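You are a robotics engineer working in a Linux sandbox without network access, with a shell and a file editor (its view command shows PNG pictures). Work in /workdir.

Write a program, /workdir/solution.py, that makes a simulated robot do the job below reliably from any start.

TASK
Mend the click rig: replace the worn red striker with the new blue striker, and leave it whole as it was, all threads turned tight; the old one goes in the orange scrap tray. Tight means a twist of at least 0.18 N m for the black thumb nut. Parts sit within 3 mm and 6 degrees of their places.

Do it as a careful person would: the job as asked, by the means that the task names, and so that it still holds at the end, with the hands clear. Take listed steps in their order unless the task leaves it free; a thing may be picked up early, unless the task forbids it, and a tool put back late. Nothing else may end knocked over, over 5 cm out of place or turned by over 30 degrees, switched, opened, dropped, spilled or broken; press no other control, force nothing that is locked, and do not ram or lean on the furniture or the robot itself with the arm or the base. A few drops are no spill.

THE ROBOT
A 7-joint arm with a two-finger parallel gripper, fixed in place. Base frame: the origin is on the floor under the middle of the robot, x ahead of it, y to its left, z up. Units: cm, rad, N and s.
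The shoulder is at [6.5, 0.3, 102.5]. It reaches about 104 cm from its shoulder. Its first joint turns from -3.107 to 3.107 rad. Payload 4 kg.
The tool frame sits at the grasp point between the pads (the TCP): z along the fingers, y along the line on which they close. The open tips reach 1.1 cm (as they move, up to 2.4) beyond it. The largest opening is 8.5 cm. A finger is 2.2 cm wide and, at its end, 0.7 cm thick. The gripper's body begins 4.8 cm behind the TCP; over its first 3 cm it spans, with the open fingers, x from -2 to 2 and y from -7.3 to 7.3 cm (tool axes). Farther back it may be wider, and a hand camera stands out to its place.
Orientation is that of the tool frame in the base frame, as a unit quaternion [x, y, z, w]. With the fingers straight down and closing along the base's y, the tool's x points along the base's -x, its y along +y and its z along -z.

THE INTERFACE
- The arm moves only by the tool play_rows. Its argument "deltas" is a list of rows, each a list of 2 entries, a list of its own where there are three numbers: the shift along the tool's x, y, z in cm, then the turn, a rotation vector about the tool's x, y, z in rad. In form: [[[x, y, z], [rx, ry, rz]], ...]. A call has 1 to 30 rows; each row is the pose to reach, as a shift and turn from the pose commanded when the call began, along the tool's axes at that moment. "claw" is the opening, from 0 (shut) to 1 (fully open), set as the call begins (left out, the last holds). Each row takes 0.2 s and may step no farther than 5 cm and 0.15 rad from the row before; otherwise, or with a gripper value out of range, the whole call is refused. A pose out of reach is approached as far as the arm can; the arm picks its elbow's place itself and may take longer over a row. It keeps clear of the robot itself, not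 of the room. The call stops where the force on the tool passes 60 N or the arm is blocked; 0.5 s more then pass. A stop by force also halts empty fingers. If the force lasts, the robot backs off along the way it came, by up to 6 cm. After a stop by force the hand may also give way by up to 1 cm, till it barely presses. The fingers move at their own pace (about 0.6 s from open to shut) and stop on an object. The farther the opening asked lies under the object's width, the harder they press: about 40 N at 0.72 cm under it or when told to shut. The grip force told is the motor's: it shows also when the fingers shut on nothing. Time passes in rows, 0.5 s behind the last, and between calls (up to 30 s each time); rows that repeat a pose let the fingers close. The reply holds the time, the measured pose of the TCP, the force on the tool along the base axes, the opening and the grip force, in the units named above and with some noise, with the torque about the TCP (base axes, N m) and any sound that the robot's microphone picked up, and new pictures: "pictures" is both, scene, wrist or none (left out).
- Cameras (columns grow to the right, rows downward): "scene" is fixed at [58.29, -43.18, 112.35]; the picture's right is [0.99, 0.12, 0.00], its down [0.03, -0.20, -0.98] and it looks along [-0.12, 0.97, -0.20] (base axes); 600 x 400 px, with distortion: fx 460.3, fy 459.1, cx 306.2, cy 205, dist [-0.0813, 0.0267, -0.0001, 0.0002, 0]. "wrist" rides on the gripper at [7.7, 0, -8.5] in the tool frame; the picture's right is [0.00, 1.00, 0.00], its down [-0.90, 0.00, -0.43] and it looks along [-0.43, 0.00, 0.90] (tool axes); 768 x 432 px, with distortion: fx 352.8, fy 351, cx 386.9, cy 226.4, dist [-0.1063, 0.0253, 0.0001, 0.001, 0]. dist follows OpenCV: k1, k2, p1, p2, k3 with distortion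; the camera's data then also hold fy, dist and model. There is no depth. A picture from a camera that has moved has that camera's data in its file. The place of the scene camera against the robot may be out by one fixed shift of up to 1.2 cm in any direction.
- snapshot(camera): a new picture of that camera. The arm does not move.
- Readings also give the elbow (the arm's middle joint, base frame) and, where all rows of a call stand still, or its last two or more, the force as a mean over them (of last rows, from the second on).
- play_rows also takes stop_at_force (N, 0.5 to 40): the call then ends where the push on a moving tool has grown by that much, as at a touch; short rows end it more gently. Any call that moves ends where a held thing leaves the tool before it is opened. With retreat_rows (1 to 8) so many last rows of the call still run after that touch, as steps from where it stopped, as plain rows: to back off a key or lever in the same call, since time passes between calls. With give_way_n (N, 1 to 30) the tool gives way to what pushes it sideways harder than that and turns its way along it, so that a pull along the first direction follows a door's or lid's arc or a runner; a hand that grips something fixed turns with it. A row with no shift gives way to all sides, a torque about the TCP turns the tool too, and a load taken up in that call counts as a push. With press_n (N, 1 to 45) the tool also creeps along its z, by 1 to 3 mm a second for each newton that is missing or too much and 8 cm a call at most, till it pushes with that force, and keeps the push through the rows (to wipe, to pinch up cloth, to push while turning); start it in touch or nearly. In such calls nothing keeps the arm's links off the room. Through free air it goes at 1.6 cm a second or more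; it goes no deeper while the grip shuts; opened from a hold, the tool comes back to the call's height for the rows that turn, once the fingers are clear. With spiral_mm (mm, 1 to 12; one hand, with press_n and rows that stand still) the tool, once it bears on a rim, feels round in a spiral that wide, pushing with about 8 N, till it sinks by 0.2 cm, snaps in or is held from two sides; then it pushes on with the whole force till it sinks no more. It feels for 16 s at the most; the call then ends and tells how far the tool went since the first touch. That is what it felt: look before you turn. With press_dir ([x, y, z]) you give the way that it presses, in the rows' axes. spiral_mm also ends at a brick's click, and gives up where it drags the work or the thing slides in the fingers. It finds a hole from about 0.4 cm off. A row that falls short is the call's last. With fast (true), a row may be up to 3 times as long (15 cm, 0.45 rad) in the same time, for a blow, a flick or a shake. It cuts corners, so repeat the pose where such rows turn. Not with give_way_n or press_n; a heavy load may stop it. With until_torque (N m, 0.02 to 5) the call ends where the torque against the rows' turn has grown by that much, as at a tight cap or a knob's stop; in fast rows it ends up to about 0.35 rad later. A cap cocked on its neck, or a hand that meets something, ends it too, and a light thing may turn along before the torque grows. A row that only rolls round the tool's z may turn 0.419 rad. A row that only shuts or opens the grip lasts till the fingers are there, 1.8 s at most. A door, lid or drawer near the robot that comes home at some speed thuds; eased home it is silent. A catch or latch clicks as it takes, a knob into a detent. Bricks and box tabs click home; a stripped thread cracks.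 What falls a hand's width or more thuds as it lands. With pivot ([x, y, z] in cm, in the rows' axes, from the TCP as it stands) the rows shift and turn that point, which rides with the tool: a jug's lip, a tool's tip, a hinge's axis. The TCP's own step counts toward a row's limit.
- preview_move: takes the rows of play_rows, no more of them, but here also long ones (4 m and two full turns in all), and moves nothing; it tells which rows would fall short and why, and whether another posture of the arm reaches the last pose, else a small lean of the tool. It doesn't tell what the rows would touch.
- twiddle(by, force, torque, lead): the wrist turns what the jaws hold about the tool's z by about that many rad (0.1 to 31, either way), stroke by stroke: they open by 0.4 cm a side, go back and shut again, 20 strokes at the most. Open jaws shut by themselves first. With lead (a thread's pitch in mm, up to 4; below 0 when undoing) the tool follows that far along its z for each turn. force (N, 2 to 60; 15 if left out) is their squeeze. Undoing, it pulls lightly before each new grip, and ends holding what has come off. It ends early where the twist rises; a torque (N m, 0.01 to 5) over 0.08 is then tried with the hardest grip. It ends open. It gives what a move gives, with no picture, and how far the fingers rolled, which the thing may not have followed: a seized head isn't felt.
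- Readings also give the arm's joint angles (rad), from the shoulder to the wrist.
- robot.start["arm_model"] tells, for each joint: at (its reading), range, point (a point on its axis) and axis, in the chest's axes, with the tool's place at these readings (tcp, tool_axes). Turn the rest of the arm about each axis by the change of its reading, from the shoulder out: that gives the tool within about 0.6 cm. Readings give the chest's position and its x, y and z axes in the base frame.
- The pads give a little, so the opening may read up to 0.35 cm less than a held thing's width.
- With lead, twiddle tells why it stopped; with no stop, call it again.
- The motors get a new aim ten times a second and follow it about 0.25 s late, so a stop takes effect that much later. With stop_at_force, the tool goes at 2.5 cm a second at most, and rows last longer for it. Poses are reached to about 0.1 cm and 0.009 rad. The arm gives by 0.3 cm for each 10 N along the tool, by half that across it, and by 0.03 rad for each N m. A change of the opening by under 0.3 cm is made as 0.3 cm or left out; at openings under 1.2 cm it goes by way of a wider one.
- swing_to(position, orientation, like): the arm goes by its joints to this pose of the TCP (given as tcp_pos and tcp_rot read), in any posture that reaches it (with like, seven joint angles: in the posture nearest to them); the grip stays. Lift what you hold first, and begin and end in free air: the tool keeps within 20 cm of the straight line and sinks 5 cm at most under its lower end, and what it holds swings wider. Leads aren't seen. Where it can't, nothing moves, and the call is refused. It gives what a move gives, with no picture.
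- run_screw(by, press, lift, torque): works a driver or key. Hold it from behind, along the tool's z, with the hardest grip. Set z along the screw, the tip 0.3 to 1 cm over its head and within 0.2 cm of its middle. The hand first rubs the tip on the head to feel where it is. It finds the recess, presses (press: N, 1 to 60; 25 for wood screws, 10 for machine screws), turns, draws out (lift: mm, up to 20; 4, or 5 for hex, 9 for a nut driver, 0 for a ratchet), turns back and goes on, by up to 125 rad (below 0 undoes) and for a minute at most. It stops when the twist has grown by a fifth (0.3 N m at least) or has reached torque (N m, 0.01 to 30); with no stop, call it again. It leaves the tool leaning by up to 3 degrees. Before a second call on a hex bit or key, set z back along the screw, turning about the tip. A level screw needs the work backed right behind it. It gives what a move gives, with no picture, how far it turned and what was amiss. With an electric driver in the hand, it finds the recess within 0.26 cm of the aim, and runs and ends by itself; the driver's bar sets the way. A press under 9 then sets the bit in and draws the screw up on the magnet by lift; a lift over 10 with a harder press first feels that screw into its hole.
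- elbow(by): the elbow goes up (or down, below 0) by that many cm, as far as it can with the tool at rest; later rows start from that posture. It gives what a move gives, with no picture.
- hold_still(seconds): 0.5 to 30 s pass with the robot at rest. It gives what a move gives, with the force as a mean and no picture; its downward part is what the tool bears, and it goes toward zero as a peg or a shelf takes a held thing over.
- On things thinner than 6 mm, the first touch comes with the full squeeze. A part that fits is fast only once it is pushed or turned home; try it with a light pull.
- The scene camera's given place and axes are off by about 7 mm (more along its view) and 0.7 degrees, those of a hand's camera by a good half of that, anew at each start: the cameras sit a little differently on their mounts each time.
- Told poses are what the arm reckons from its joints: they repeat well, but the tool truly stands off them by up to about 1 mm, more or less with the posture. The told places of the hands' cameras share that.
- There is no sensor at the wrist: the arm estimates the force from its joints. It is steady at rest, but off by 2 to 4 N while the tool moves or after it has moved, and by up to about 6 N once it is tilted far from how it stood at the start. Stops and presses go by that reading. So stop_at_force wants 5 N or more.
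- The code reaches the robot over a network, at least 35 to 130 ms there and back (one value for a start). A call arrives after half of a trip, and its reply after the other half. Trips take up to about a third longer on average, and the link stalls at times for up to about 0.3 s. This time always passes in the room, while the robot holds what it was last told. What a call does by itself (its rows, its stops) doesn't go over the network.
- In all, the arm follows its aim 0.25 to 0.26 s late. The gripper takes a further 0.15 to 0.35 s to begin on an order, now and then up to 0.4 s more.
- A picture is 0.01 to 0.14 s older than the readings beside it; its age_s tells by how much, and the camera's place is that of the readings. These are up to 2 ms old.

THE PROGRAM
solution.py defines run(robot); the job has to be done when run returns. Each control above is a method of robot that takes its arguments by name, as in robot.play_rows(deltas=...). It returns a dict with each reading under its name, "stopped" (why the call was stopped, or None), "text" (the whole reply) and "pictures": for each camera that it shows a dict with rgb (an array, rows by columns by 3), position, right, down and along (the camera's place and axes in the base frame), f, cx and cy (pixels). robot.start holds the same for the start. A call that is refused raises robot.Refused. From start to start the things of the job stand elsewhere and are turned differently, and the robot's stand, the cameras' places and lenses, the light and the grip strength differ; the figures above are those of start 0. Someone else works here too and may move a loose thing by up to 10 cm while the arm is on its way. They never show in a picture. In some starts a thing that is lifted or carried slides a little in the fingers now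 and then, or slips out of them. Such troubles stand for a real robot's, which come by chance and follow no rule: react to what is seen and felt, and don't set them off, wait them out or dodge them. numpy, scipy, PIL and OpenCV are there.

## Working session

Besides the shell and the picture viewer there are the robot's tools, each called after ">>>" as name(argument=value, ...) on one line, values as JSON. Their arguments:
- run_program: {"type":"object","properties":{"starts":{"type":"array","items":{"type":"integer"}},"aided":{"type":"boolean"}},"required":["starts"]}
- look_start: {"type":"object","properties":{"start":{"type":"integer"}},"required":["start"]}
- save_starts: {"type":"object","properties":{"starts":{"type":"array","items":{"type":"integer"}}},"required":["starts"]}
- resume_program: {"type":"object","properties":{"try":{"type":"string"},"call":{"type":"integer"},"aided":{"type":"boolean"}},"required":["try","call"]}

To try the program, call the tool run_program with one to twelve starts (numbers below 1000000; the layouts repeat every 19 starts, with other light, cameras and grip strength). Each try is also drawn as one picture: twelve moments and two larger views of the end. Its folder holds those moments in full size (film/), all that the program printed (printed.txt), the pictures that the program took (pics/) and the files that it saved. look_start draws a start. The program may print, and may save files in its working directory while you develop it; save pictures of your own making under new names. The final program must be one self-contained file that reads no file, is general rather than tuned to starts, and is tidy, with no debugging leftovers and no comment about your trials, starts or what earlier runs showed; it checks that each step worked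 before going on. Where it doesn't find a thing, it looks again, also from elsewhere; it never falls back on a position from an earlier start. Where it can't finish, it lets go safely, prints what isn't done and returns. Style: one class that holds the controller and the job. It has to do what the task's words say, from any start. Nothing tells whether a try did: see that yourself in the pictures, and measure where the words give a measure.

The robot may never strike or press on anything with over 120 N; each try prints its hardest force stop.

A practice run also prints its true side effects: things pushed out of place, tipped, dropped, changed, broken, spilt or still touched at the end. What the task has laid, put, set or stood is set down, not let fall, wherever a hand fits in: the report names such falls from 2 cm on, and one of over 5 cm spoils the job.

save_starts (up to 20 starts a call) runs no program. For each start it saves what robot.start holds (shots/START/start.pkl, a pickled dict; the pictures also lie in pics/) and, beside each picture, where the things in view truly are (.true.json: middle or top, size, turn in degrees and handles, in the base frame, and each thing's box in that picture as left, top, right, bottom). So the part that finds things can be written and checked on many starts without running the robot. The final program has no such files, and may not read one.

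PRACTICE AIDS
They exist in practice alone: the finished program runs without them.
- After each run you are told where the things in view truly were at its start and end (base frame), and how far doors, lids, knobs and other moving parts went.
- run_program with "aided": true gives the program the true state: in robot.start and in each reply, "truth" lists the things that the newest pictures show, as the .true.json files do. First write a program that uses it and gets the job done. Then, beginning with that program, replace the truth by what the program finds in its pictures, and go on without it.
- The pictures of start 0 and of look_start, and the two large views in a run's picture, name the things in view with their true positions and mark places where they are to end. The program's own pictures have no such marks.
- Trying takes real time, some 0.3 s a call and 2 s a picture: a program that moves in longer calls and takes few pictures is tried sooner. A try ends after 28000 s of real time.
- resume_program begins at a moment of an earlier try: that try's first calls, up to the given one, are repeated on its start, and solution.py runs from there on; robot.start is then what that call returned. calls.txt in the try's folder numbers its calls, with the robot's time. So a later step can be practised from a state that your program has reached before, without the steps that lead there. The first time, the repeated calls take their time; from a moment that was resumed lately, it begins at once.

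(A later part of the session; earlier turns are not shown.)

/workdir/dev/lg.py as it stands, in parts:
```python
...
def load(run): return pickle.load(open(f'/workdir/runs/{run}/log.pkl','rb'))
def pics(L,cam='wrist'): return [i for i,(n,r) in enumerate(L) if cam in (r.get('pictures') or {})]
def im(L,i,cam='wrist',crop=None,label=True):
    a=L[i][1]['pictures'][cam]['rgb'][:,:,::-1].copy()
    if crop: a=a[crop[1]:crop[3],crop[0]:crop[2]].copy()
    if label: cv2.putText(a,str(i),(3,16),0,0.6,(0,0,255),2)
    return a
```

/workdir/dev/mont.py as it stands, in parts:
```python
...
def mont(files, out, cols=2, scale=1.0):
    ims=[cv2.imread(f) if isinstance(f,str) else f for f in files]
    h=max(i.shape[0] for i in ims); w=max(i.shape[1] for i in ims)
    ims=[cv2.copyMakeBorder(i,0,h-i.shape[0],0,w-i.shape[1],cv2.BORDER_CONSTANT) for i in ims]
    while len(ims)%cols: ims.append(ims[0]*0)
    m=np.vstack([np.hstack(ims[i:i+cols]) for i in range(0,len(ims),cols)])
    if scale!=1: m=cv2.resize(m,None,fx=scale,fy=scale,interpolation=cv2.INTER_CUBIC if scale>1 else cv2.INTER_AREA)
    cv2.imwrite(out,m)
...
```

```bash
cd /workdir && cat dev/vis.py && cat dev/tv.py && cat dev/lg.py dev/geo.py dev/mont.py dev/ev.sh; nproc; free -g
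```

```text
import cv2
import numpy as np
from types import SimpleNamespace
from scipy.optimize import least_squares
from scipy.spatial.transform import Rotation


# ---------------------------------------------------------------- frames

def frame(place=(0, 0, 0), turn=(0, 0, 0)):
    """A 4 x 4 frame from a place and a rotation vector."""
    T = np.eye(4)
    T[:3, :3] = Rotation.from_rotvec(turn).as_matrix()
    T[:3, 3] = place
    return T


def nudge(six):
    return frame(six[:3], six[3:6])


def spin(angle):
    return frame(turn=(0, 0, angle))


def inv(T):
    return np.linalg.inv(T)


def carry_points(T, points):
    return np.asarray(points, float) @ T[:3, :3].T + T[:3, 3]


def rotvec(T):
    return Rotation.from_matrix(T[:3, :3]).as_rotvec()


def heading(T):
    return np.arctan2(T[1, 0], T[0, 0])


def wrap(angle, period=2 * np.pi):
    return (angle + period / 2) % period - period / 2


def moved(T, shift):
    """T shifted along the base axes."""
    return frame(shift) @ T


# ---------------------------------------------------------------- shapes

def box(x, y, z):
    return np.array([(a, b, c) for a in x for b in y for c in z], float)


def drum(radius, z, x=0.0, y=0.0):
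    a = np.linspace(0, 2 * np.pi, 40, endpoint=False)
    return np.array([(x + radius * np.cos(t), y + radius * np.sin(t), h) for h in z for t in a])


def finger_reach(width):
    """How far the finger tips stand beyond the TCP at this opening."""
    return 2.4 + 5.7 * (np.sqrt(1 - (width / 11.4 - 0.104) ** 2) - 0.9946)


def finger_solids(width):
    tip, solids = finger_reach(width), []
    for side in (-1, 1):
        y = side * (width / 2 + np.array([0, 0.8, 1.5, 2.7]))
        solids.append(np.r_[box((-1.15, 1.15), y[:2], [tip]), box((-1.15, 1.15), y[[0, 2]], (tip - 1.2, tip - 4))])
        solids.append(np.r_[box((-1.5, 1.5), y[[0, 3]], [tip - 3.7]), box((-2, 2), (y[0], side * 7.3), [-4.8])])
    return solids


# ---------------------------------------------------------------- pictures

def make_view(picture):
    eye = np.eye(4)
    axes = np.array([picture['right'], picture['down'], picture['along']], float).T
    eye[:3, :3] = Rotation.from_matrix(axes).as_matrix()
    eye[:3, 3] = picture['position']
    lens = np.array([[picture['f'], 0, picture['cx']], [0, picture.get('fy', picture['f']), picture['cy']], [0, 0, 1]])
    rgb = cv2.GaussianBlur(picture['rgb'].astype(np.float32), (0, 0), 0.6)
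    return SimpleNamespace(rgb=rgb, told=eye, eye=eye, lens=lens, hand=[],
                           dist=np.array(picture.get('dist', np.zeros(5)), float))


def project(view, points, eye=None):
    eye = view.eye if eye is None else eye
    local = (np.asarray(points, float) - eye[:3, 3]) @ eye[:3, :3]
    depth = np.maximum(local[..., 2], 0.5)
    x, y = local[..., 0] / depth, local[..., 1] / depth
    k1, k2, p1, p2, k3 = view.dist
    r = np.minimum(x * x + y * y, 2.5)
    gain = 1 + r * (k1 + r * (k2 + r * k3))
    u = x * gain + 2 * p1 * x * y + p2 * (r + 2 * x * x)
    v = y * gain + 2 * p2 * x * y + p1 * (r + 2 * y * y)
    return np.stack([u * view.lens[0, 0] + view.lens[0, 2], v * view.lens[1, 1] + view.lens[1, 2]], -1)


def on_level(view, pixels, z):
    """Where the rays of these pixels meet the level plane at height z."""
    flat = cv2.undistortPoints(np.asarray(pixels, float).reshape(-1, 1, 2), view.lens, view.dist)[:, 0]
    rays = np.c_[flat, np.ones(len(flat))] @ view.eye[:3, :3].T
    return view.eye[:3, 3] + rays * ((z - view.eye[2, 3]) / np.minimum(rays[:, 2], -1e-3))[:, None]


def sample(image, pixels):
    grid = pixels.reshape(len(pixels), -1, 2).astype(np.float32)
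    values = cv2.remap(image, grid[..., 0], grid[..., 1], cv2.INTER_LINEAR, borderMode=cv2.BORDER_REPLICATE)
    return values.reshape(pixels.shape[:-1] + image.shape[2:])


def ramp(value, low, high):
    return np.clip((value - low) / (high - low), 0, 1)


def likeness(rgb, colour):
    """How well pixels fit a colour's name, from 0 to 1."""
    r, g, b = rgb[..., 0], rgb[..., 1], rgb[..., 2]
    top = rgb.max(-1) + 6
    warm, hue = ramp((r - b) / top, 0.42, 0.6), (g - b) / np.maximum(r - b, 1)
    if colour == 'yellow':
        return warm * ramp(hue, 0.58, 0.68)
    if colour == 'orange':
        return warm * ramp(hue, 0.14, 0.24) * ramp(hue, 0.64, 0.55)
    if colour == 'red':
        return warm * ramp(hue, 0.22, 0.12)
    if colour == 'blue':
        return ramp((b - r) / top, 0.4, 0.55) * ramp((b - g) / top, 0.25, 0.38)
    if colour == 'slate':
        return ramp((b - r) / top, 0.08, 0.2) * ramp((b - g) / top, 0.34, 0.24) * ramp(top, 190, 160)
    if colour == 'black':
        return ramp(top, 105, 75) * ramp((top - rgb.min(-1)) / top, 0.5, 0.35)
    return np.ones_like(r)


def covered(view, solids, margin=3):
    """Mask of the pixels behind these convex solids (base frame)."""
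    mask = np.zeros(view.rgb.shape[:2], np.uint8)
    for solid in solids:
        ends = np.linspace(0, 1, 5)[:, None, None, None]
        dense = (solid[:, None] * ends + solid[None] * (1 - ends)).reshape(-1, 3) if len(solid) < 20 else solid
        pixels = np.clip(project(view, dense), -3000, 3000).astype(np.int32)
        cv2.fillConvexPoly(mask, cv2.convexHull(pixels), 1)
    if margin > 0:
        return cv2.dilate(mask, np.ones((2 * margin + 1,) * 2, np.uint8)) > 0
    return cv2.erode(mask, np.ones((1 - 2 * margin,) * 2, np.uint8)) > 0


def outline(view, pose, solid, hidden, spacing=4.0):
    """Visible points on a convex solid's outline (in its own frame), and their outward normals."""
    local = carry_points(inv(view.eye) @ pose, solid)
    flat = view.lens[0, 0] * local[:, :2] / np.maximum(local[:, 2:], 0.5)
    ring = cv2.convexHull(flat.astype(np.float32), returnPoints=False)[:, 0]
    ring = np.r_[ring, ring[0]]
    run = np.r_[0, np.cumsum(np.linalg.norm(np.diff(flat[ring], axis=0), axis=1))]
    at = np.linspace(0, run[-1], int(np.clip(run[-1] / spacing, 16, 240)), endpoint=False)
    points, ahead = (np.stack([np.interp(a, run, solid[ring, k]) for k in range(3)], 1) for a in (at, at + 0.2))
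    pixels = project(view, carry_points(pose, points))
    along = project(view, carry_points(pose, ahead)) - pixels
    normals = along[:, ::-1] * (1, -1) / np.maximum(np.linalg.norm(along, axis=1), 1e-9)[:, None]
    size = np.array(hidden.shape[::-1])
    keep = np.all((pixels > 3) & (pixels < size - 4), axis=1)
    keep[keep] = ~hidden[pixels[keep, 1].astype(int), pixels[keep, 0].astype(int)]
    return points[keep], normals[keep]


def edge_strength(inner, outer, colour):
    """How strongly two colours, from either side of an outline, speak for a thing's edge."""
    if colour == 'hole':
        return ramp((outer - inner).mean(-1), 0, 40)
    step = ramp(np.linalg.norm(outer - inner, axis=-1), 3, 40)
    if colour == 'white':
        return step * ramp((inner - outer).mean(-1), -12, 4)
    return step * likeness(inner, colour) * (1 - 0.9 * likeness(outer, colour))


def find_edges(view, pixels, normals, colour, reach):
    """Offsets along the normals to the thing's edge, finer than a pixel, and their weights."""
    t = np.arange(-reach - 2.5, reach + 2.6, 0.5)
    line = pixels[:, None] + t[None, :, None] * normals[:, None]
    side = normals[:, None, ::-1] * (1, -1)
    colours = (sample(view.rgb, line - side) + sample(view.rgb, line) + sample(view.rgb, line + side)) / 3
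    strength = edge_strength(colours[:, :-10], colours[:, 10:], colour)
    slope = np.linalg.norm(colours[:, 7:-3] - colours[:, 3:-7], axis=-1)
    best = np.argmax(strength * np.sqrt(slope) * (1 - 0.3 * np.abs(t[5:-5]) / reach), axis=1)
    rows = np.arange(len(pixels))
    window = colours[rows[:, None], best[:, None] + np.arange(11)]
    step = window[:, -1] - window[:, 0]
    share = np.einsum('ntc,nc->nt', window - window[:, :1], step) / np.maximum((step ** 2).sum(1), 1)[:, None]
    return t[best + 10] - 0.5 * (np.clip(share, -0.2, 1.2).sum(1) - 0.5), strength[rows, best]


def fit(views, pose, shape, freedom, blockers=(), lens_freedom=None, reaches=(8, 4, 2.5)):
    """Refine a thing's pose on its outlines in the views.

    freedom: how far the pose may be out (three shifts, three turns, in its own frame).
    lens_freedom: the same for the camera on its mount, which is then fitted too.
    """
    sigma = np.r_[freedom, np.zeros(6) if lens_freedom is None else lens_freedom].astype(float)
    free = sigma > 0
    x, eyes = np.zeros(12), [view.eye for view in views]
    views = [SimpleNamespace(**vars(view)) for view in views]

    def misfit(values):
        y = np.zeros(12)
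        y[free] = values
        at, fix = pose @ nudge(y), nudge(y[6:])
        return np.concatenate([((project(views[k], carry_points(at, points), eyes[k] @ fix) - goal) * normals).sum(1)
                               for k, points, normals, goal, _ in marks])

    for reach in reaches:
        at, marks = pose @ nudge(x), []
        for k, view in enumerate(views):
            view.eye = eyes[k] @ nudge(x[6:])
            hidden = covered(view, list(view.hand) + list(blockers))
            for solid, colour in shape:
                points, normals = outline(view, at, solid, hidden) if colour else ([], [])
                if len(points):
                    pixels = project(view, carry_points(at, points))
                    offset, weight = find_edges(view, pixels, normals, colour, reach)
                    marks.append((k, points, normals, pixels + offset[:, None] * normals, weight))
                if np.ptp(solid[:, 2]) > 0:
                    hidden = hidden | covered(view, [carry_points(at, solid)])
        if not marks:
            return SimpleNamespace(pose=pose, fix=np.eye(4), match=0.0, count=0)
        weight, scale = np.concatenate([mark[4] for mark in marks]), reach / 4
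        for _ in range(4):
            trust = np.sqrt(weight / (1 + (misfit(x[free]) / scale) ** 2))
            x[free] = least_squares(lambda v: np.r_[trust * misfit(v), v / sigma[free]], x[free], x_scale=sigma[free],
                                    method='lm', max_nfev=40).x
    good = (np.abs(misfit(x[free])) < 1.2) & (weight > 0.2)
    return SimpleNamespace(pose=pose @ nudge(x), fix=nudge(x[6:]), match=good.mean(), count=good.sum(), marks=marks, res=misfit(x[free]), weight=weight)
import sys; sys.path.insert(0,'/workdir/dev')
from vis import *
from lg import load, pics, mont
from geo import rigframe
np.set_printoptions(precision=3, suppress=True, linewidth=170)
def toolof(r):
    T=np.eye(4); T[:3,:3]=Rotation.from_quat(r['tcp_rot']).as_matrix(); T[:3,3]=r['tcp_pos']; return T
def V(L,i,fix=None):
    r=L[i][1]; v=make_view(r['pictures']['wrist']); v.tool=toolof(r); v.width=r['width']
    v.hand=[carry_points(v.tool,s) for s in finger_solids(r['width'])]
    if fix is not None: v.eye=v.told@fix
    return v
def rig(s):
    o,Q=rigframe(s%19); T=np.eye(4); T[:3,:3]=Q; T[:3,3]=o+[0,0,75]; return T
def draw(v,items,k=2,crop=None,hand=True,label=None):
    im=cv2.resize(np.clip(v.rgb[:,:,::-1],0,255).astype(np.uint8),None,fx=k,fy=k,interpolation=cv2.INTER_CUBIC)
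    none=np.zeros(v.rgb.shape[:2],bool)
    if hand: items=list(items)+[(np.eye(4),[(s,'h') for s in v.hand])]
    for pose,shape in items:
        for solid,c in shape:
            p,n=outline(v,pose,solid,none)
            if len(p):
                for u in project(v,carry_points(pose,p)): cv2.circle(im,(int((u[0]+.5)*k),int((u[1]+.5)*k)),1,(255,0,255) if c!='h' else (0,255,0),-1)
    if crop: im=im[crop[1]*k:crop[3]*k,crop[0]*k:crop[2]*k].copy()
    if label is not None: cv2.putText(im,str(label),(3,16),0,0.6,(0,0,255),2)
    return im
def joint(sets, shapefn, p0, psig, freedom, lens, reaches=(12,8,4,2.5,2.5), gamma=1):
    """sets: list of (views, pose). shape params shared"""
    p=np.array(p0,float); n=len(p); X=np.zeros((len(sets),12)); sig=np.r_[freedom,lens]+1e-7
    eyes=[[v.eye.copy() for v in vs] for vs,_ in sets]
    for reach in reaches:
        marks=[]
        sh=shapefn(*p); dsh=[shapefn(*(p+0.01*np.eye(n)[j])) for j in range(n)]
        for si,(vs,pose) in enumerate(sets):
            for k,v in enumerate(vs):
                at=(pose[k] if isinstance(pose,list) else pose)@nudge(X[si])
                v.eye=eyes[si][k]@nudge(X[si,6:]); hid=covered(v,v.hand)
                for j,(solid,c) in enumerate(sh):
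                    if c:
                        pts,nr=outline(v,at,solid,hid)
                        if len(pts):
                            A=np.c_[solid,np.ones(len(solid))]
                            J=np.stack([np.c_[pts,np.ones(len(pts))]@np.linalg.lstsq(A,(d[j][0]-solid)/0.01,rcond=None)[0] for d in dsh],-1)
                            px=project(v,carry_points(at,pts)); o,w=find_edges(v,px,nr,c,reach)
                            marks.append((si,k,pts,J,nr,px+o[:,None]*nr,w,c))
                    if np.ptp(solid[:,2])>0: hid=hid|covered(v,[carry_points(at,solid)])
        def mis(z):
            dp=z[:n]-p; Y=z[n:].reshape(-1,12); N=[(nudge(y),nudge(y[6:])) for y in Y]
            return np.concatenate([((project(sets[si][0][k],carry_points((sets[si][1][k] if isinstance(sets[si][1],list) else sets[si][1])@N[si][0],pts+J@dp),eyes[si][k]@N[si][1])-g)*nr).sum(1) for si,k,pts,J,nr,g,w,c in marks])
        w=np.concatenate([m[6] for m in marks]); z=np.r_[p,X.ravel()]; S=np.r_[psig,np.tile(sig,len(sets))]; z0=np.r_[p0,X.ravel()*0]
        for _ in range(3):
            t=np.sqrt(w/(1+(mis(z)/(reach/4))**2)); z=least_squares(lambda z:np.r_[t*mis(z),(z-z0)/S],z,x_scale=S,method='lm').x
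        res=mis(z); p=z[:n].copy(); X=z[n:].reshape(-1,12)
    cs=np.concatenate([[m[7]]*len(m[2]) for m in marks])
    print('params',p,{c:(round(np.median(np.abs(res[(cs==c)&(w>.2)])),2),round(((np.abs(res)<1.2)&(w>.2))[cs==c].mean(),2)) for c in set(cs)})
    for x in X: print('   ',x[:3],x[3:6]*1000,'fix',x[6:9],x[9:]*1000)
    for si,(vs,pose) in enumerate(sets):
        for k,v in enumerate(vs): v.eye=eyes[si][k]@nudge(X[si,6:])
    return p,X
import pickle, cv2, numpy as np, sys
sys.path.insert(0,'/workdir/dev')
from mont import mont
def load(run): return pickle.load(open(f'/workdir/runs/{run}/log.pkl','rb'))
def pics(L,cam='wrist'): return [i for i,(n,r) in enumerate(L) if cam in (r.get('pictures') or {})]
def im(L,i,cam='wrist',crop=None,label=True):
    a=L[i][1]['pictures'][cam]['rgb'][:,:,::-1].copy()
    if crop: a=a[crop[1]:crop[3],crop[0]:crop[2]].copy()
    if label: cv2.putText(a,str(i),(3,16),0,0.6,(0,0,255),2)
    return a
import pickle, cv2, numpy as np, json
from scipy.spatial.transform import Rotation as Rot
def proj(c, P):
    A = np.array([c['right'], c['down'], c['along']]); X = (np.asarray(P, float) - c['position']) @ A.T
    x, y = X[..., 0] / X[..., 2], X[..., 1] / X[..., 2]; k1, k2, p1, p2, k3 = c['dist']; r = x * x + y * y
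    g = 1 + k1 * r + k2 * r * r
    return np.stack([c['cx'] + c['f'] * (x * g + 2 * p1 * x * y + p2 * (r + 2 * x * x)), c['cy'] + c['fy'] * (y * g + p1 * (r + 2 * y * y) + 2 * p2 * x * y)], -1)
def rigframe(s):
    t = json.load(open(f'/workdir/shots/{s}/pics/000_scene.true.json'))['things']
    b = [x for x in t if 'clamp bar' in x['name']][0]
    return np.array([*b['centre'][:2], 0]), Rot.from_euler('z', b['yaw'], degrees=True).as_matrix()
import sys, cv2, numpy as np
def mont(files, out, cols=2, scale=1.0):
    ims=[cv2.imread(f) if isinstance(f,str) else f for f in files]
    h=max(i.shape[0] for i in ims); w=max(i.shape[1] for i in ims)
    ims=[cv2.copyMakeBorder(i,0,h-i.shape[0],0,w-i.shape[1],cv2.BORDER_CONSTANT) for i in ims]
    while len(ims)%cols: ims.append(ims[0]*0)
    m=np.vstack([np.hstack(ims[i:i+cols]) for i in range(0,len(ims),cols)])
    if scale!=1: m=cv2.resize(m,None,fx=scale,fy=scale,interpolation=cv2.INTER_CUBIC if scale>1 else cv2.INTER_AREA)
    cv2.imwrite(out,m)
if __name__=='__main__':
    mont(sys.argv[4:], sys.argv[1], int(sys.argv[2]), float(sys.argv[3]))
#!/bin/bash
grep -v -e '^ik' runs/$1/printed.txt | grep -v 'swing:' | grep "^\[[0-9]*\] " | sed -e 's/q357=\[[^]]*\]//' -e 's/yaw=[-0-9.]* //' -e 's/: the force on the.*//' -e 's/Tz=[-0-9.]* //' -e 's/ a=\[[^]]*\]//' -e 's/ t=[0-9.]*//' | tr -s ' ' | grep -E "$2" | cut -c1-120
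2
               total        used        free      shared  buff/cache   available
Mem:               3           0           3           0           0           3
Swap:              0           0           0
```

```bash
cd /workdir && python3 dev/mont.py v/sc.png 3 1.0 shots/{0,3,4,10,14,17}/pics/000_scene.png && python3 dev/mont.py v/wr.png 3 0.8 shots/{0,3,4,10,14,17}/pics/000_wrist.png; ls shots/0 shots/0/pics; cat shots/0/pics/000_scene.true.json | head -c 5000; cat runs/007_start14/printed.txt | head -60 | cut -c1-220
```

```text
shots/0:
pics
start.pkl

shots/0/pics:
000_scene.json
000_scene.png
000_scene.true.json
000_wrist.json
000_wrist.png
000_wrist.true.json
{"time_s": 0.0, "things": [{"name": "new blue striker", "centre": [71.8, 17.3, 79.0], "size": [1.6, 1.6, 6.6], "yaw": -45.0, "tilt": 0, "foot_top_z": [75.7, 82.3], "box": [453, 333, 467, 365]}, {"name": "blue striker", "centre": [54.5, 28.9, 82.4], "size": [1.6, 1.6, 6.6], "yaw": -45.0, "tilt": 0, "foot_top_z": [79.1, 85.7], "box": [332, 280, 342, 313]}, {"name": "orange buffer", "centre": [52.3, 31.2, 85.5], "size": [1.6, 1.6, 1.4], "yaw": -45.0, "tilt": 0, "foot_top_z": [84.8, 86.2], "box": [320, 268, 330, 276]}, {"name": "orange buffer", "centre": [54.5, 28.9, 85.5], "size": [1.6, 1.6, 1.4], "yaw": -45.0, "tilt": 0, "foot_top_z": [84.8, 86.2], "box": [333, 273, 342, 281]}, {"name": "white coil block", "centre": [53.4, 30.1, 87.7], "size": [20.2, 3.2, 2.6], "yaw": -45.0, "tilt": 0, "foot_top_z": [86.4, 89.0], "box": [286, 239, 385, 288]}, {"name": "yellow clamp bar", "centre": [53.4, 30.1, 89.3], "size": [21.6, 2.4, 0.6], "yaw": -45.0, "tilt": 0, "foot_top_z": [89.0, 89.6], "box": [286, 234, 387, 271]}, {"name": "black thumb nut", "centre": [47.2, 36.3, 90.4], "size": [2.8, 2.8, 1.6], "yaw": -45.0, "tilt":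 0, "foot_top_z": [89.6, 91.2], "box": [290, 226, 306, 238]}, {"name": "black thumb nut", "centre": [59.6, 23.8, 90.4], "size": [2.8, 2.8, 1.6], "yaw": -45.0, "tilt": 0, "foot_top_z": [89.6, 91.2], "box": [362, 249, 381, 264]}, {"name": "worn red striker", "centre": [52.3, 31.2, 82.4], "size": [1.6, 1.6, 6.6], "yaw": -45.0, "tilt": 0, "foot_top_z": [79.1, 85.7], "box": [320, 275, 330, 306]}, {"name": "orange scrap tray", "top": [37.8, 51.3, 75.4], "size": [10.6, 7.6], "yaw": -45.0}, {"name": "left mouse button", "centre": [55.9, 30.0, 78.9], "handles": [[54.6, 29.0, 78.9]], "moves": "turns", "axis": [0.71, -0.71, 0.0], "pivot": [56.6, 33.3, 79.6], "now": -0.0, "shut_open": [0.0, 1.0], "box": [321, 299, 364, 324]}]}ik [-0.238  0.452 -0.     1.29  -0.     1.399 -1.333]
[1] swing: t=3.9 [  0.01  -0.04 103.97] yaw=-0.0 e=[ 0.01 -0.04 -0.03] a=[-0. -6. -0.] F=[ 1.2 -0.4  3.8] Tz=0.11 w=8.53 ff=0.1 q357=[ 0.    0.   -1.34] 
[-0.234  0.45   0.002  1.293  0.005  1.398 -1.337]
ik [-0.238  0.474  0.     1.385 -0.     1.282 -1.333]
[3] swing: t=5.0 [-0.01 -0.02 99.94] yaw=-0.2 e=[-0.01 -0.02 -0.06] a=[-1. -4. -3.] F=[ 2.2 -1.9  0.7] Tz=0.03 w=8.53 ff=0.0 q357=[ 0.    0.   -1.34] 
[-0.232  0.475  0.005  1.388  0.003  1.279 -1.337]
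[4] rel: t=5.8 [ 0.01 -0.03 99.99] yaw=-0.2 e=[ 0.01 -0.03 -0.01] a=[-0. -6. -3.] F=[ 2.2 -1.5  0.9] Tz=0.01 w=8.53 ff=0.0 q357=[ 0.    0.   -1.34] 
ik [-0.238  0.475 -0.     1.385 -0.     1.282  1.808]
[5] swing: t=15.6 [  0.03  -0.02 100.01] yaw=179.8 e=[ 0.03 -0.02  0.01] a=[ 4. -4. -3.] F=[ 0.1 -2.7  1.8] Tz=0.05 w=8.53 ff=0.1 q357=[-0.04  0.02  1.79] 
[-0.265  0.473 -0.044  1.388  0.023  1.278  1.787]
[6] rel: t=16.4 [  0.03  -0.02 100.01] yaw=179.8 e=[ 0.03 -0.02  0.01] a=[ 1. -4. -3.] F=[ 0.1 -2.7  1.8] Tz=0.0 w=8.53 ff=0.1 q357=[-0.04  0.02  1.79] 
ik [-0.238  0.475 -0.     1.385 -0.     1.282  0.238]
[7] swing: t=21.6 [  0.01  -0.02 100.01] yaw=90.3 e=[ 0.01 -0.02  0.01] a=[-2.  2.  6.] F=[0.3 0.7 3.6] Tz=-0.05 w=8.53 ff=0.1 q357=[ 0.03 -0.01  0.26] 
[-0.223  0.475  0.026  1.384 -0.014  1.285  0.255]
[8] rel: t=22.4 [  0.01  -0.02 100.01] yaw=89.8 e=[ 0.01 -0.02  0.01] a=[-2.  2. -4.] F=[0.2 0.6 3.2] Tz=-0.04 w=8.53 ff=0.0 q357=[ 0.03 -0.01  0.25] 
ik [-0.297  0.258 -0.     1.711 -0.     1.172  0.297]
[9] swing: t=24.0 [  0.04 -10.03 100.03] yaw=89.8 e=[ 0.04 -0.03  0.03] a=[ 0.  2. -4.] F=[-0.2  1.   0.9] Tz=-0.14 w=8.53 ff=0.1 q357=[ 0.03 -0.01  0.3 ] 
[-0.274  0.257  0.033  1.712 -0.01   1.173  0.305]
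[10] rel: t=24.8 [  0.04  -9.98 100.01] yaw=89.8 e=[0.04 0.02 0.01] a=[-2.  2. -4.] F=[-0.2  0.9  0.8] Tz=-0.14 w=8.53 ff=0.0 q357=[ 0.03 -0.01  0.3 ] 
[11] claw: t=26.2 [  0.03  -9.98 100.01] yaw=89.8 e=[0.03 0.02 0.01] a=[-2.  2. -4.] F=[-0.2  1.   0.7] Tz=-0.13 w=4.45 ff=0.0 q357=[ 0.03 -0.01  0.3 ] 
ik [-0.059  0.453  0.     1.454 -0.     1.235 -1.512]
[12] swing: t=32.1 [-8.81 -0.07 98.98] yaw=0.2 e=[-0.01 -0.07 -0.02] a=[-3.  0.  3.] F=[ 1.3 -0.1  3.5] Tz=0.09 w=4.45 ff=0.2 q357=[ 0.03 -0.01 -1.5 ] 
[-0.04   0.452  0.03   1.456 -0.014  1.237 -1.497]
[13] go: t=33.3 [-8.79  0.01 94.95] yaw=0.2 e=[ 0.01  0.01 -0.05] a=[-3.  0.  3.] F=[ 2.6 -1.3  0.3] Tz=-0.01 w=4.45 ff=0.1 q357=[ 0.03 -0.02 -1.5 ] 
[14] go: t=35.5 [-8.79  0.05 92.33] yaw=0.2 e=[ 0.01  0.05 -0.02] a=[-3.  0.  3.] F=[0.5 1.1 3.2] Tz=0.03 w=4.45 ff=0.2 q357=[ 0.04 -0.02 -1.49] 
[15] twiddle: t=98.2 [-8.81  0.   92.67] yaw=-70.4 e=[-0.01  0.    0.32] a=[    6.    -6. -1229.] F=[1.6 0.2 0.7] Tz=-0.06 w=4.21 ff=0.1 q357=[-1.05  0.69  2.96] 
       ['fingers rolled: -14.486', 'strokes: 5']
[16] twiddle: t=167.7 [-8.79  0.01 92.91] yaw=-70.7 e=[0.02 0.01 0.24] a=[-1. 18. -4.] F=[ 1.1 -0.8  1. ] Tz=0.03 w=4.21 ff=0.2 q357=[-1.03  0.65  2.99] 
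       ['fingers rolled: -12.566', 'strokes: 5']
[17] twiddle: t=235.3 [-8.82 -0.03 93.65] yaw=-70.7 e=[-0.03 -0.04  0.74] a=[  1. -18.  -0.] F=[-0.  -0.7  2.7] Tz=0.0 w=2.81 ff=31.6 q357=[-1.06  0.68  2.96] it has come off its thread and is still held
       ['fingers rolled: -12.566', 'strokes: 5', 'stopped: it has come off its thread and is still held']
[18] go: t=236.7 [-8.87  0.   95.7 ] yaw=-70.7 e=[-0.05  0.03  0.05] a=[0. 0. 0.] F=[ 1.  -0.3  2.1] Tz=0.04 w=2.81 ff=30.8 q357=[-1.07  0.65  2.98] 
      black thumb nut [-8.9  0.  93.7] 18.0 1
      black thumb nut [ 8.8 -0.  90.4] -90.0 0
[19] go: t=237.7 [-8.83  0.02 99.23] yaw=-70.8 e=[-0.01  0.05  0.08] a=[-0.  2. -2.] F=[2.4 0.2 2.5] Tz=-0.1 w=2.81 ff=30.7 q357=[-1.17  0.67  2.98] 
ik [-0.686  0.387 -0.     1.558 -0.     1.197 -0.885]
[20] swing: t=249.5 [ 16.98 -13.02  99.  ] yaw=-0.0 e=[-0.02 -0.02  0.  ] a=[-3.  0. -0.] F=[0.3 1.  1.7] Tz=0.02 w=2.81 ff=31.3 q357=[ 0.03 -0.01 -0.88] 
[-0.665  0.386  0.03   1.559 -0.009  1.199 -0.876]
[21] go: t=251.5 [ 16.98 -12.98  78.56] yaw=-0.0 e=[-0.02  0.02 -0.09] a=[-3.  0. -0.] F=[0.2 0.1 1. ] Tz=-0.13 w=2.81 ff=31.7 q357=[ 0.02 -0.01 -0.88] 
[22] go: t=253.8 [ 16.98 -12.97  77.82] yaw=-0.0 e=[-0.02  0.03  0.37] a=[-3.  0. -0.] F=[-0.5 -0.4  2.6] Tz=0.0 w=2.81 ff=31.3 q357=[ 0.02 -0.01 -0.87] stopped in row 9: the force on the tool changed by as much as was a
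       ["stopped in row 9: the force on the tool changed by as much as was asked; the commanded pose now lies on the row's line, as far along as the tool got"]
      black thumb nut [ 16.9 -13.   75.8] 88.0 1
      black thumb nut [ 8.8 -0.  90.4] -90.0 0
[24] claw: t=255.1 [ 16.98 -12.97  77.82] yaw=0.0 e=[0. 0. 0.] a=[-1. -1.  0.] F=[-0.4 -0.3  2.3] Tz=0.0 w=4.39 ff=0.0 q357=[ 0.02 -0.01 -0.87] 
      black thumb nut [ 16.9 -13.   75.8] 89.0 0
      black thumb nut [ 8.8 -0.  90.4] -90.0 0
[25] go: t=256.3 [ 17.04 -13.07  81.86] yaw=0.0 e=[ 0.04 -0.07  0.01] a=[-1. -1. -0.] F=[2.1 0.5 0.4] Tz=-0.2 w=4.39 ff=0.1 q357=[ 0.02 -0.02 -0.87] 
      black thumb nut [ 16.9 -13.   75.8] 89.0 0
      black thumb nut [ 8.8 -0.  90.4] -90.0 0
[26] go: t=258.1 [ 16.94 -13.11  99.03] yaw=0.0 e=[-0.06 -0.11  0.03] a=[-1. -1. -0.] F=[ 1.5 -1.   1.4] Tz=0.01 w=4.39 ff=0.1 q357=[ 0.05 -0.02 -0.87] 
ik [-0.403  0.546  0.     1.298 -0.     1.298 -1.168]
[27] swing: t=259.7 [ 8.73  0.07 98.95] yaw=0.0 e=[-0.07  0.07 -0.05] a=[-4. -1. -0.] F=[ 0.2 -0.9  1. ] Tz=-0.05 w=4.39 ff=0.1 q357=[ 0.    0.   -1.17] 
[-0.4    0.55   0.     1.293  0.003  1.302 -1.173]
[28] go: t=260.9 [ 8.77 -0.01 95.01] yaw=-0.0 e=[-0.03 -0.01  0.01] a=[-3.  0. -0.] F=[-0.6 -1.3  1.9] Tz=-0.08 w=4.39 ff=0.2 q357=[ 0.    0.   -1.17] 
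[29] go: t=263.0 [ 8.77  0.03 92.35] yaw=-0.0 e=[-0.03  0.03  0.  ] a=[-3.  0. -0.] F=[ 1.1 -1.7  2.7] Tz=0.05 w=4.39 ff=0.1 q357=[ 0.01 -0.   -1.17] 
[30] twiddle: t=325.6 [ 8.79 -0.   92.67] yaw=-100.1 e=[-0.01  0.    0.32] a=[   10.    -6. -1747.] F=[ 0.4 -1.8  3.2] Tz=0.02 w=4.21 ff=0.0 q357=[-0.86  0.59  2.91] 
       ['fingers rolled: -13.963', 'strokes: 5']
[31] twiddle: t=396.5 [ 8.83  0.06 92.93] yaw=-89.9 e=[0.04 0.06 0.26] a=[ -1.  20. 178.] F=[ 0.6 -0.8  1.8] Tz=-0.05 w=4.21 ff=0.1 q357=[-0.96  0.65  3.06] 
       ['fingers rolled: -12.741', 'strokes: 5']
[32] twiddle: t=465.6 [ 8.8  -0.02 93.64] yaw=-100.1 e=[-0.03 -0.08  0.71] a=[  -1.    8. -178.] F=[ 0.8 -1.7  2.7] Tz=-0.06 w=2.81 ff=31.5 q357=[-0.79  0.51  2.98] it has come off its thread and is still held
```

View /workdir/v/sc.png

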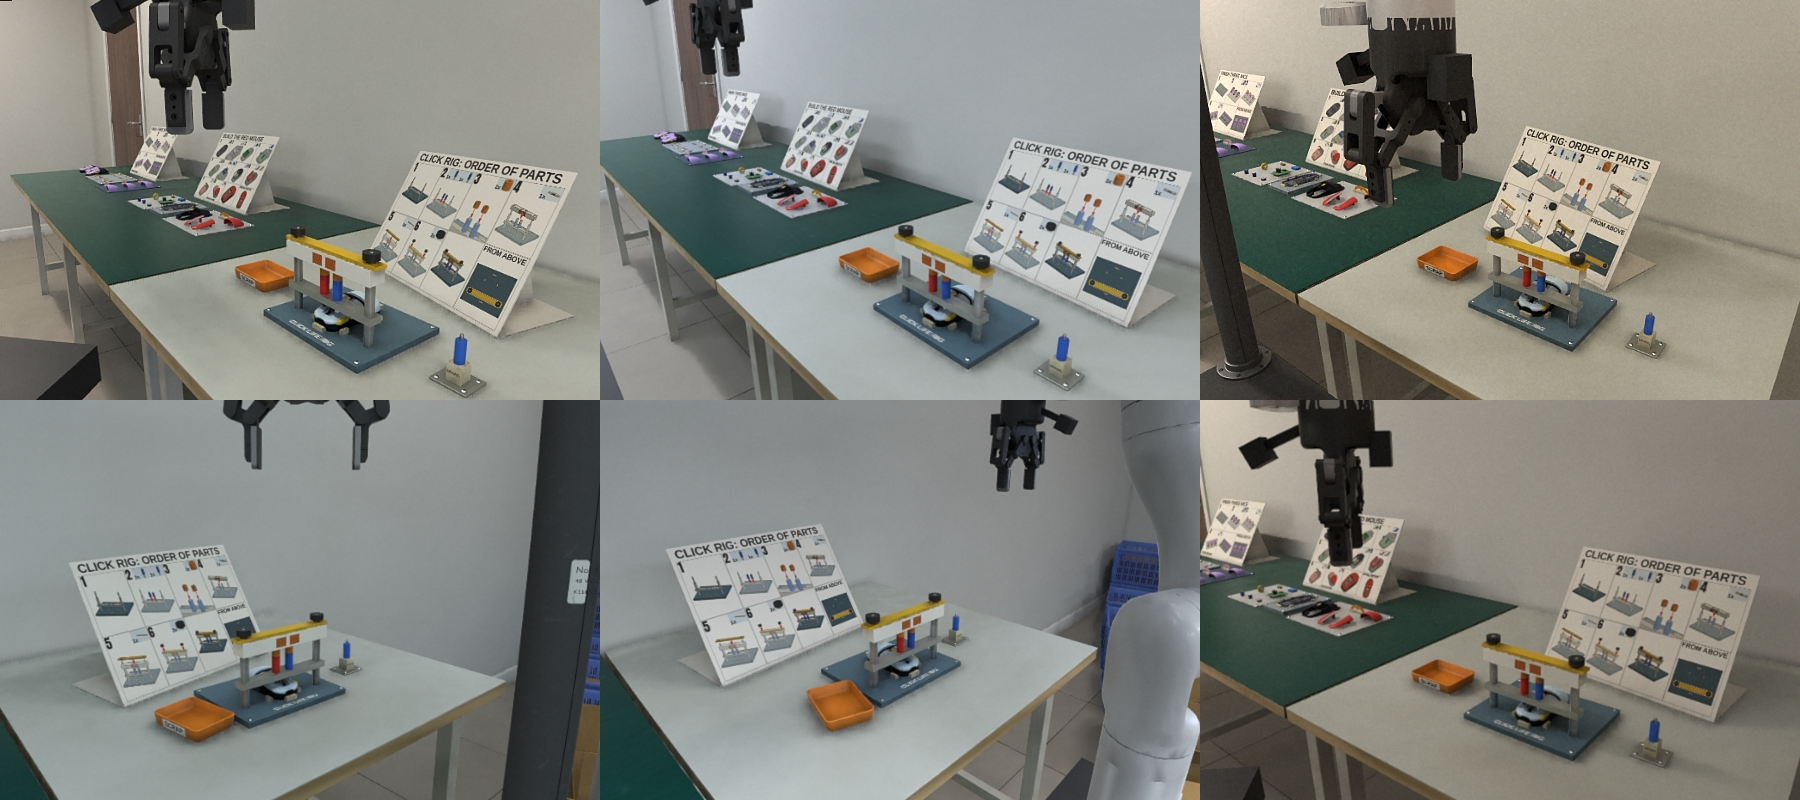

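```bash
cd /workdir && cat > /tmp/m.py <<'E'
import sys; sys.path.insert(0,'/workdir/dev')
from lg import *
L=load('007_start14')
print(pics(L))
mont([im(L,i) for i in [2,4,8,10,13,26,43,51,55,64,68,71]],'v/a.png',3,0.8)
E
python3 /tmp/m.py
```

```text
[0, 2, 4, 6, 8, 10, 13, 14, 18, 21, 23, 24, 25, 26, 28, 29, 33, 36, 38, 39, 40, 41, 43, 46, 47, 50, 52, 53, 54, 55, 57, 59, 60, 63, 65, 66, 67, 68, 70, 71, 73, 74, 77, 79, 80, 81, 82, 84, 86, 87, 88, 90, 92, 93, 94, 95, 97, 100, 103, 105, 106, 108, 109, 110, 111, 112, 115, 117, 118, 120, 121, 122, 123, 124, 127, 129, 130, 132, 133, 134, 135, 136, 138, 140, 141, 143, 144, 145, 146, 147, 149, 151, 152, 154, 155, 156, 158, 160, 162, 163, 166, 168, 169, 171, 172, 173, 175, 177, 179, 180, 183]Traceback (most recent call last):
  File "/tmp/m.py", line 5, in <module>
    mont([im(L,i) for i in [2,4,8,10,13,26,43,51,55,64,68,71]],'v/a.png',3,0.8)
          ~~^^^^^
  File "/workdir/dev/lg.py", line 7, in im
    a=L[i][1]['pictures'][cam]['rgb'][:,:,::-1].copy()
      ~~~~~~~~~~~~~~~~~~~^^^^^
KeyError: 'wrist'
```

View /workdir/v/a.png

```text
The path /workdir/v/a.png does not exist. Please provide a valid path.
```

```bash
cd /workdir && cat > /tmp/m.py <<'E'
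import sys; sys.path.insert(0,'/workdir/dev')
from lg import *
L=load('007_start14')
mont([im(L,i) for i in [2,4,8,10,13,26,43,47,55,60,68,71]],'v/a.png',3,0.8)
mont([im(L,i) for i in [74,82,84,88,92,95,97,103,109,118,130,141]],'v/b.png',3,0.8)
E
python3 /tmp/m.py
```

```text
(no output)
```

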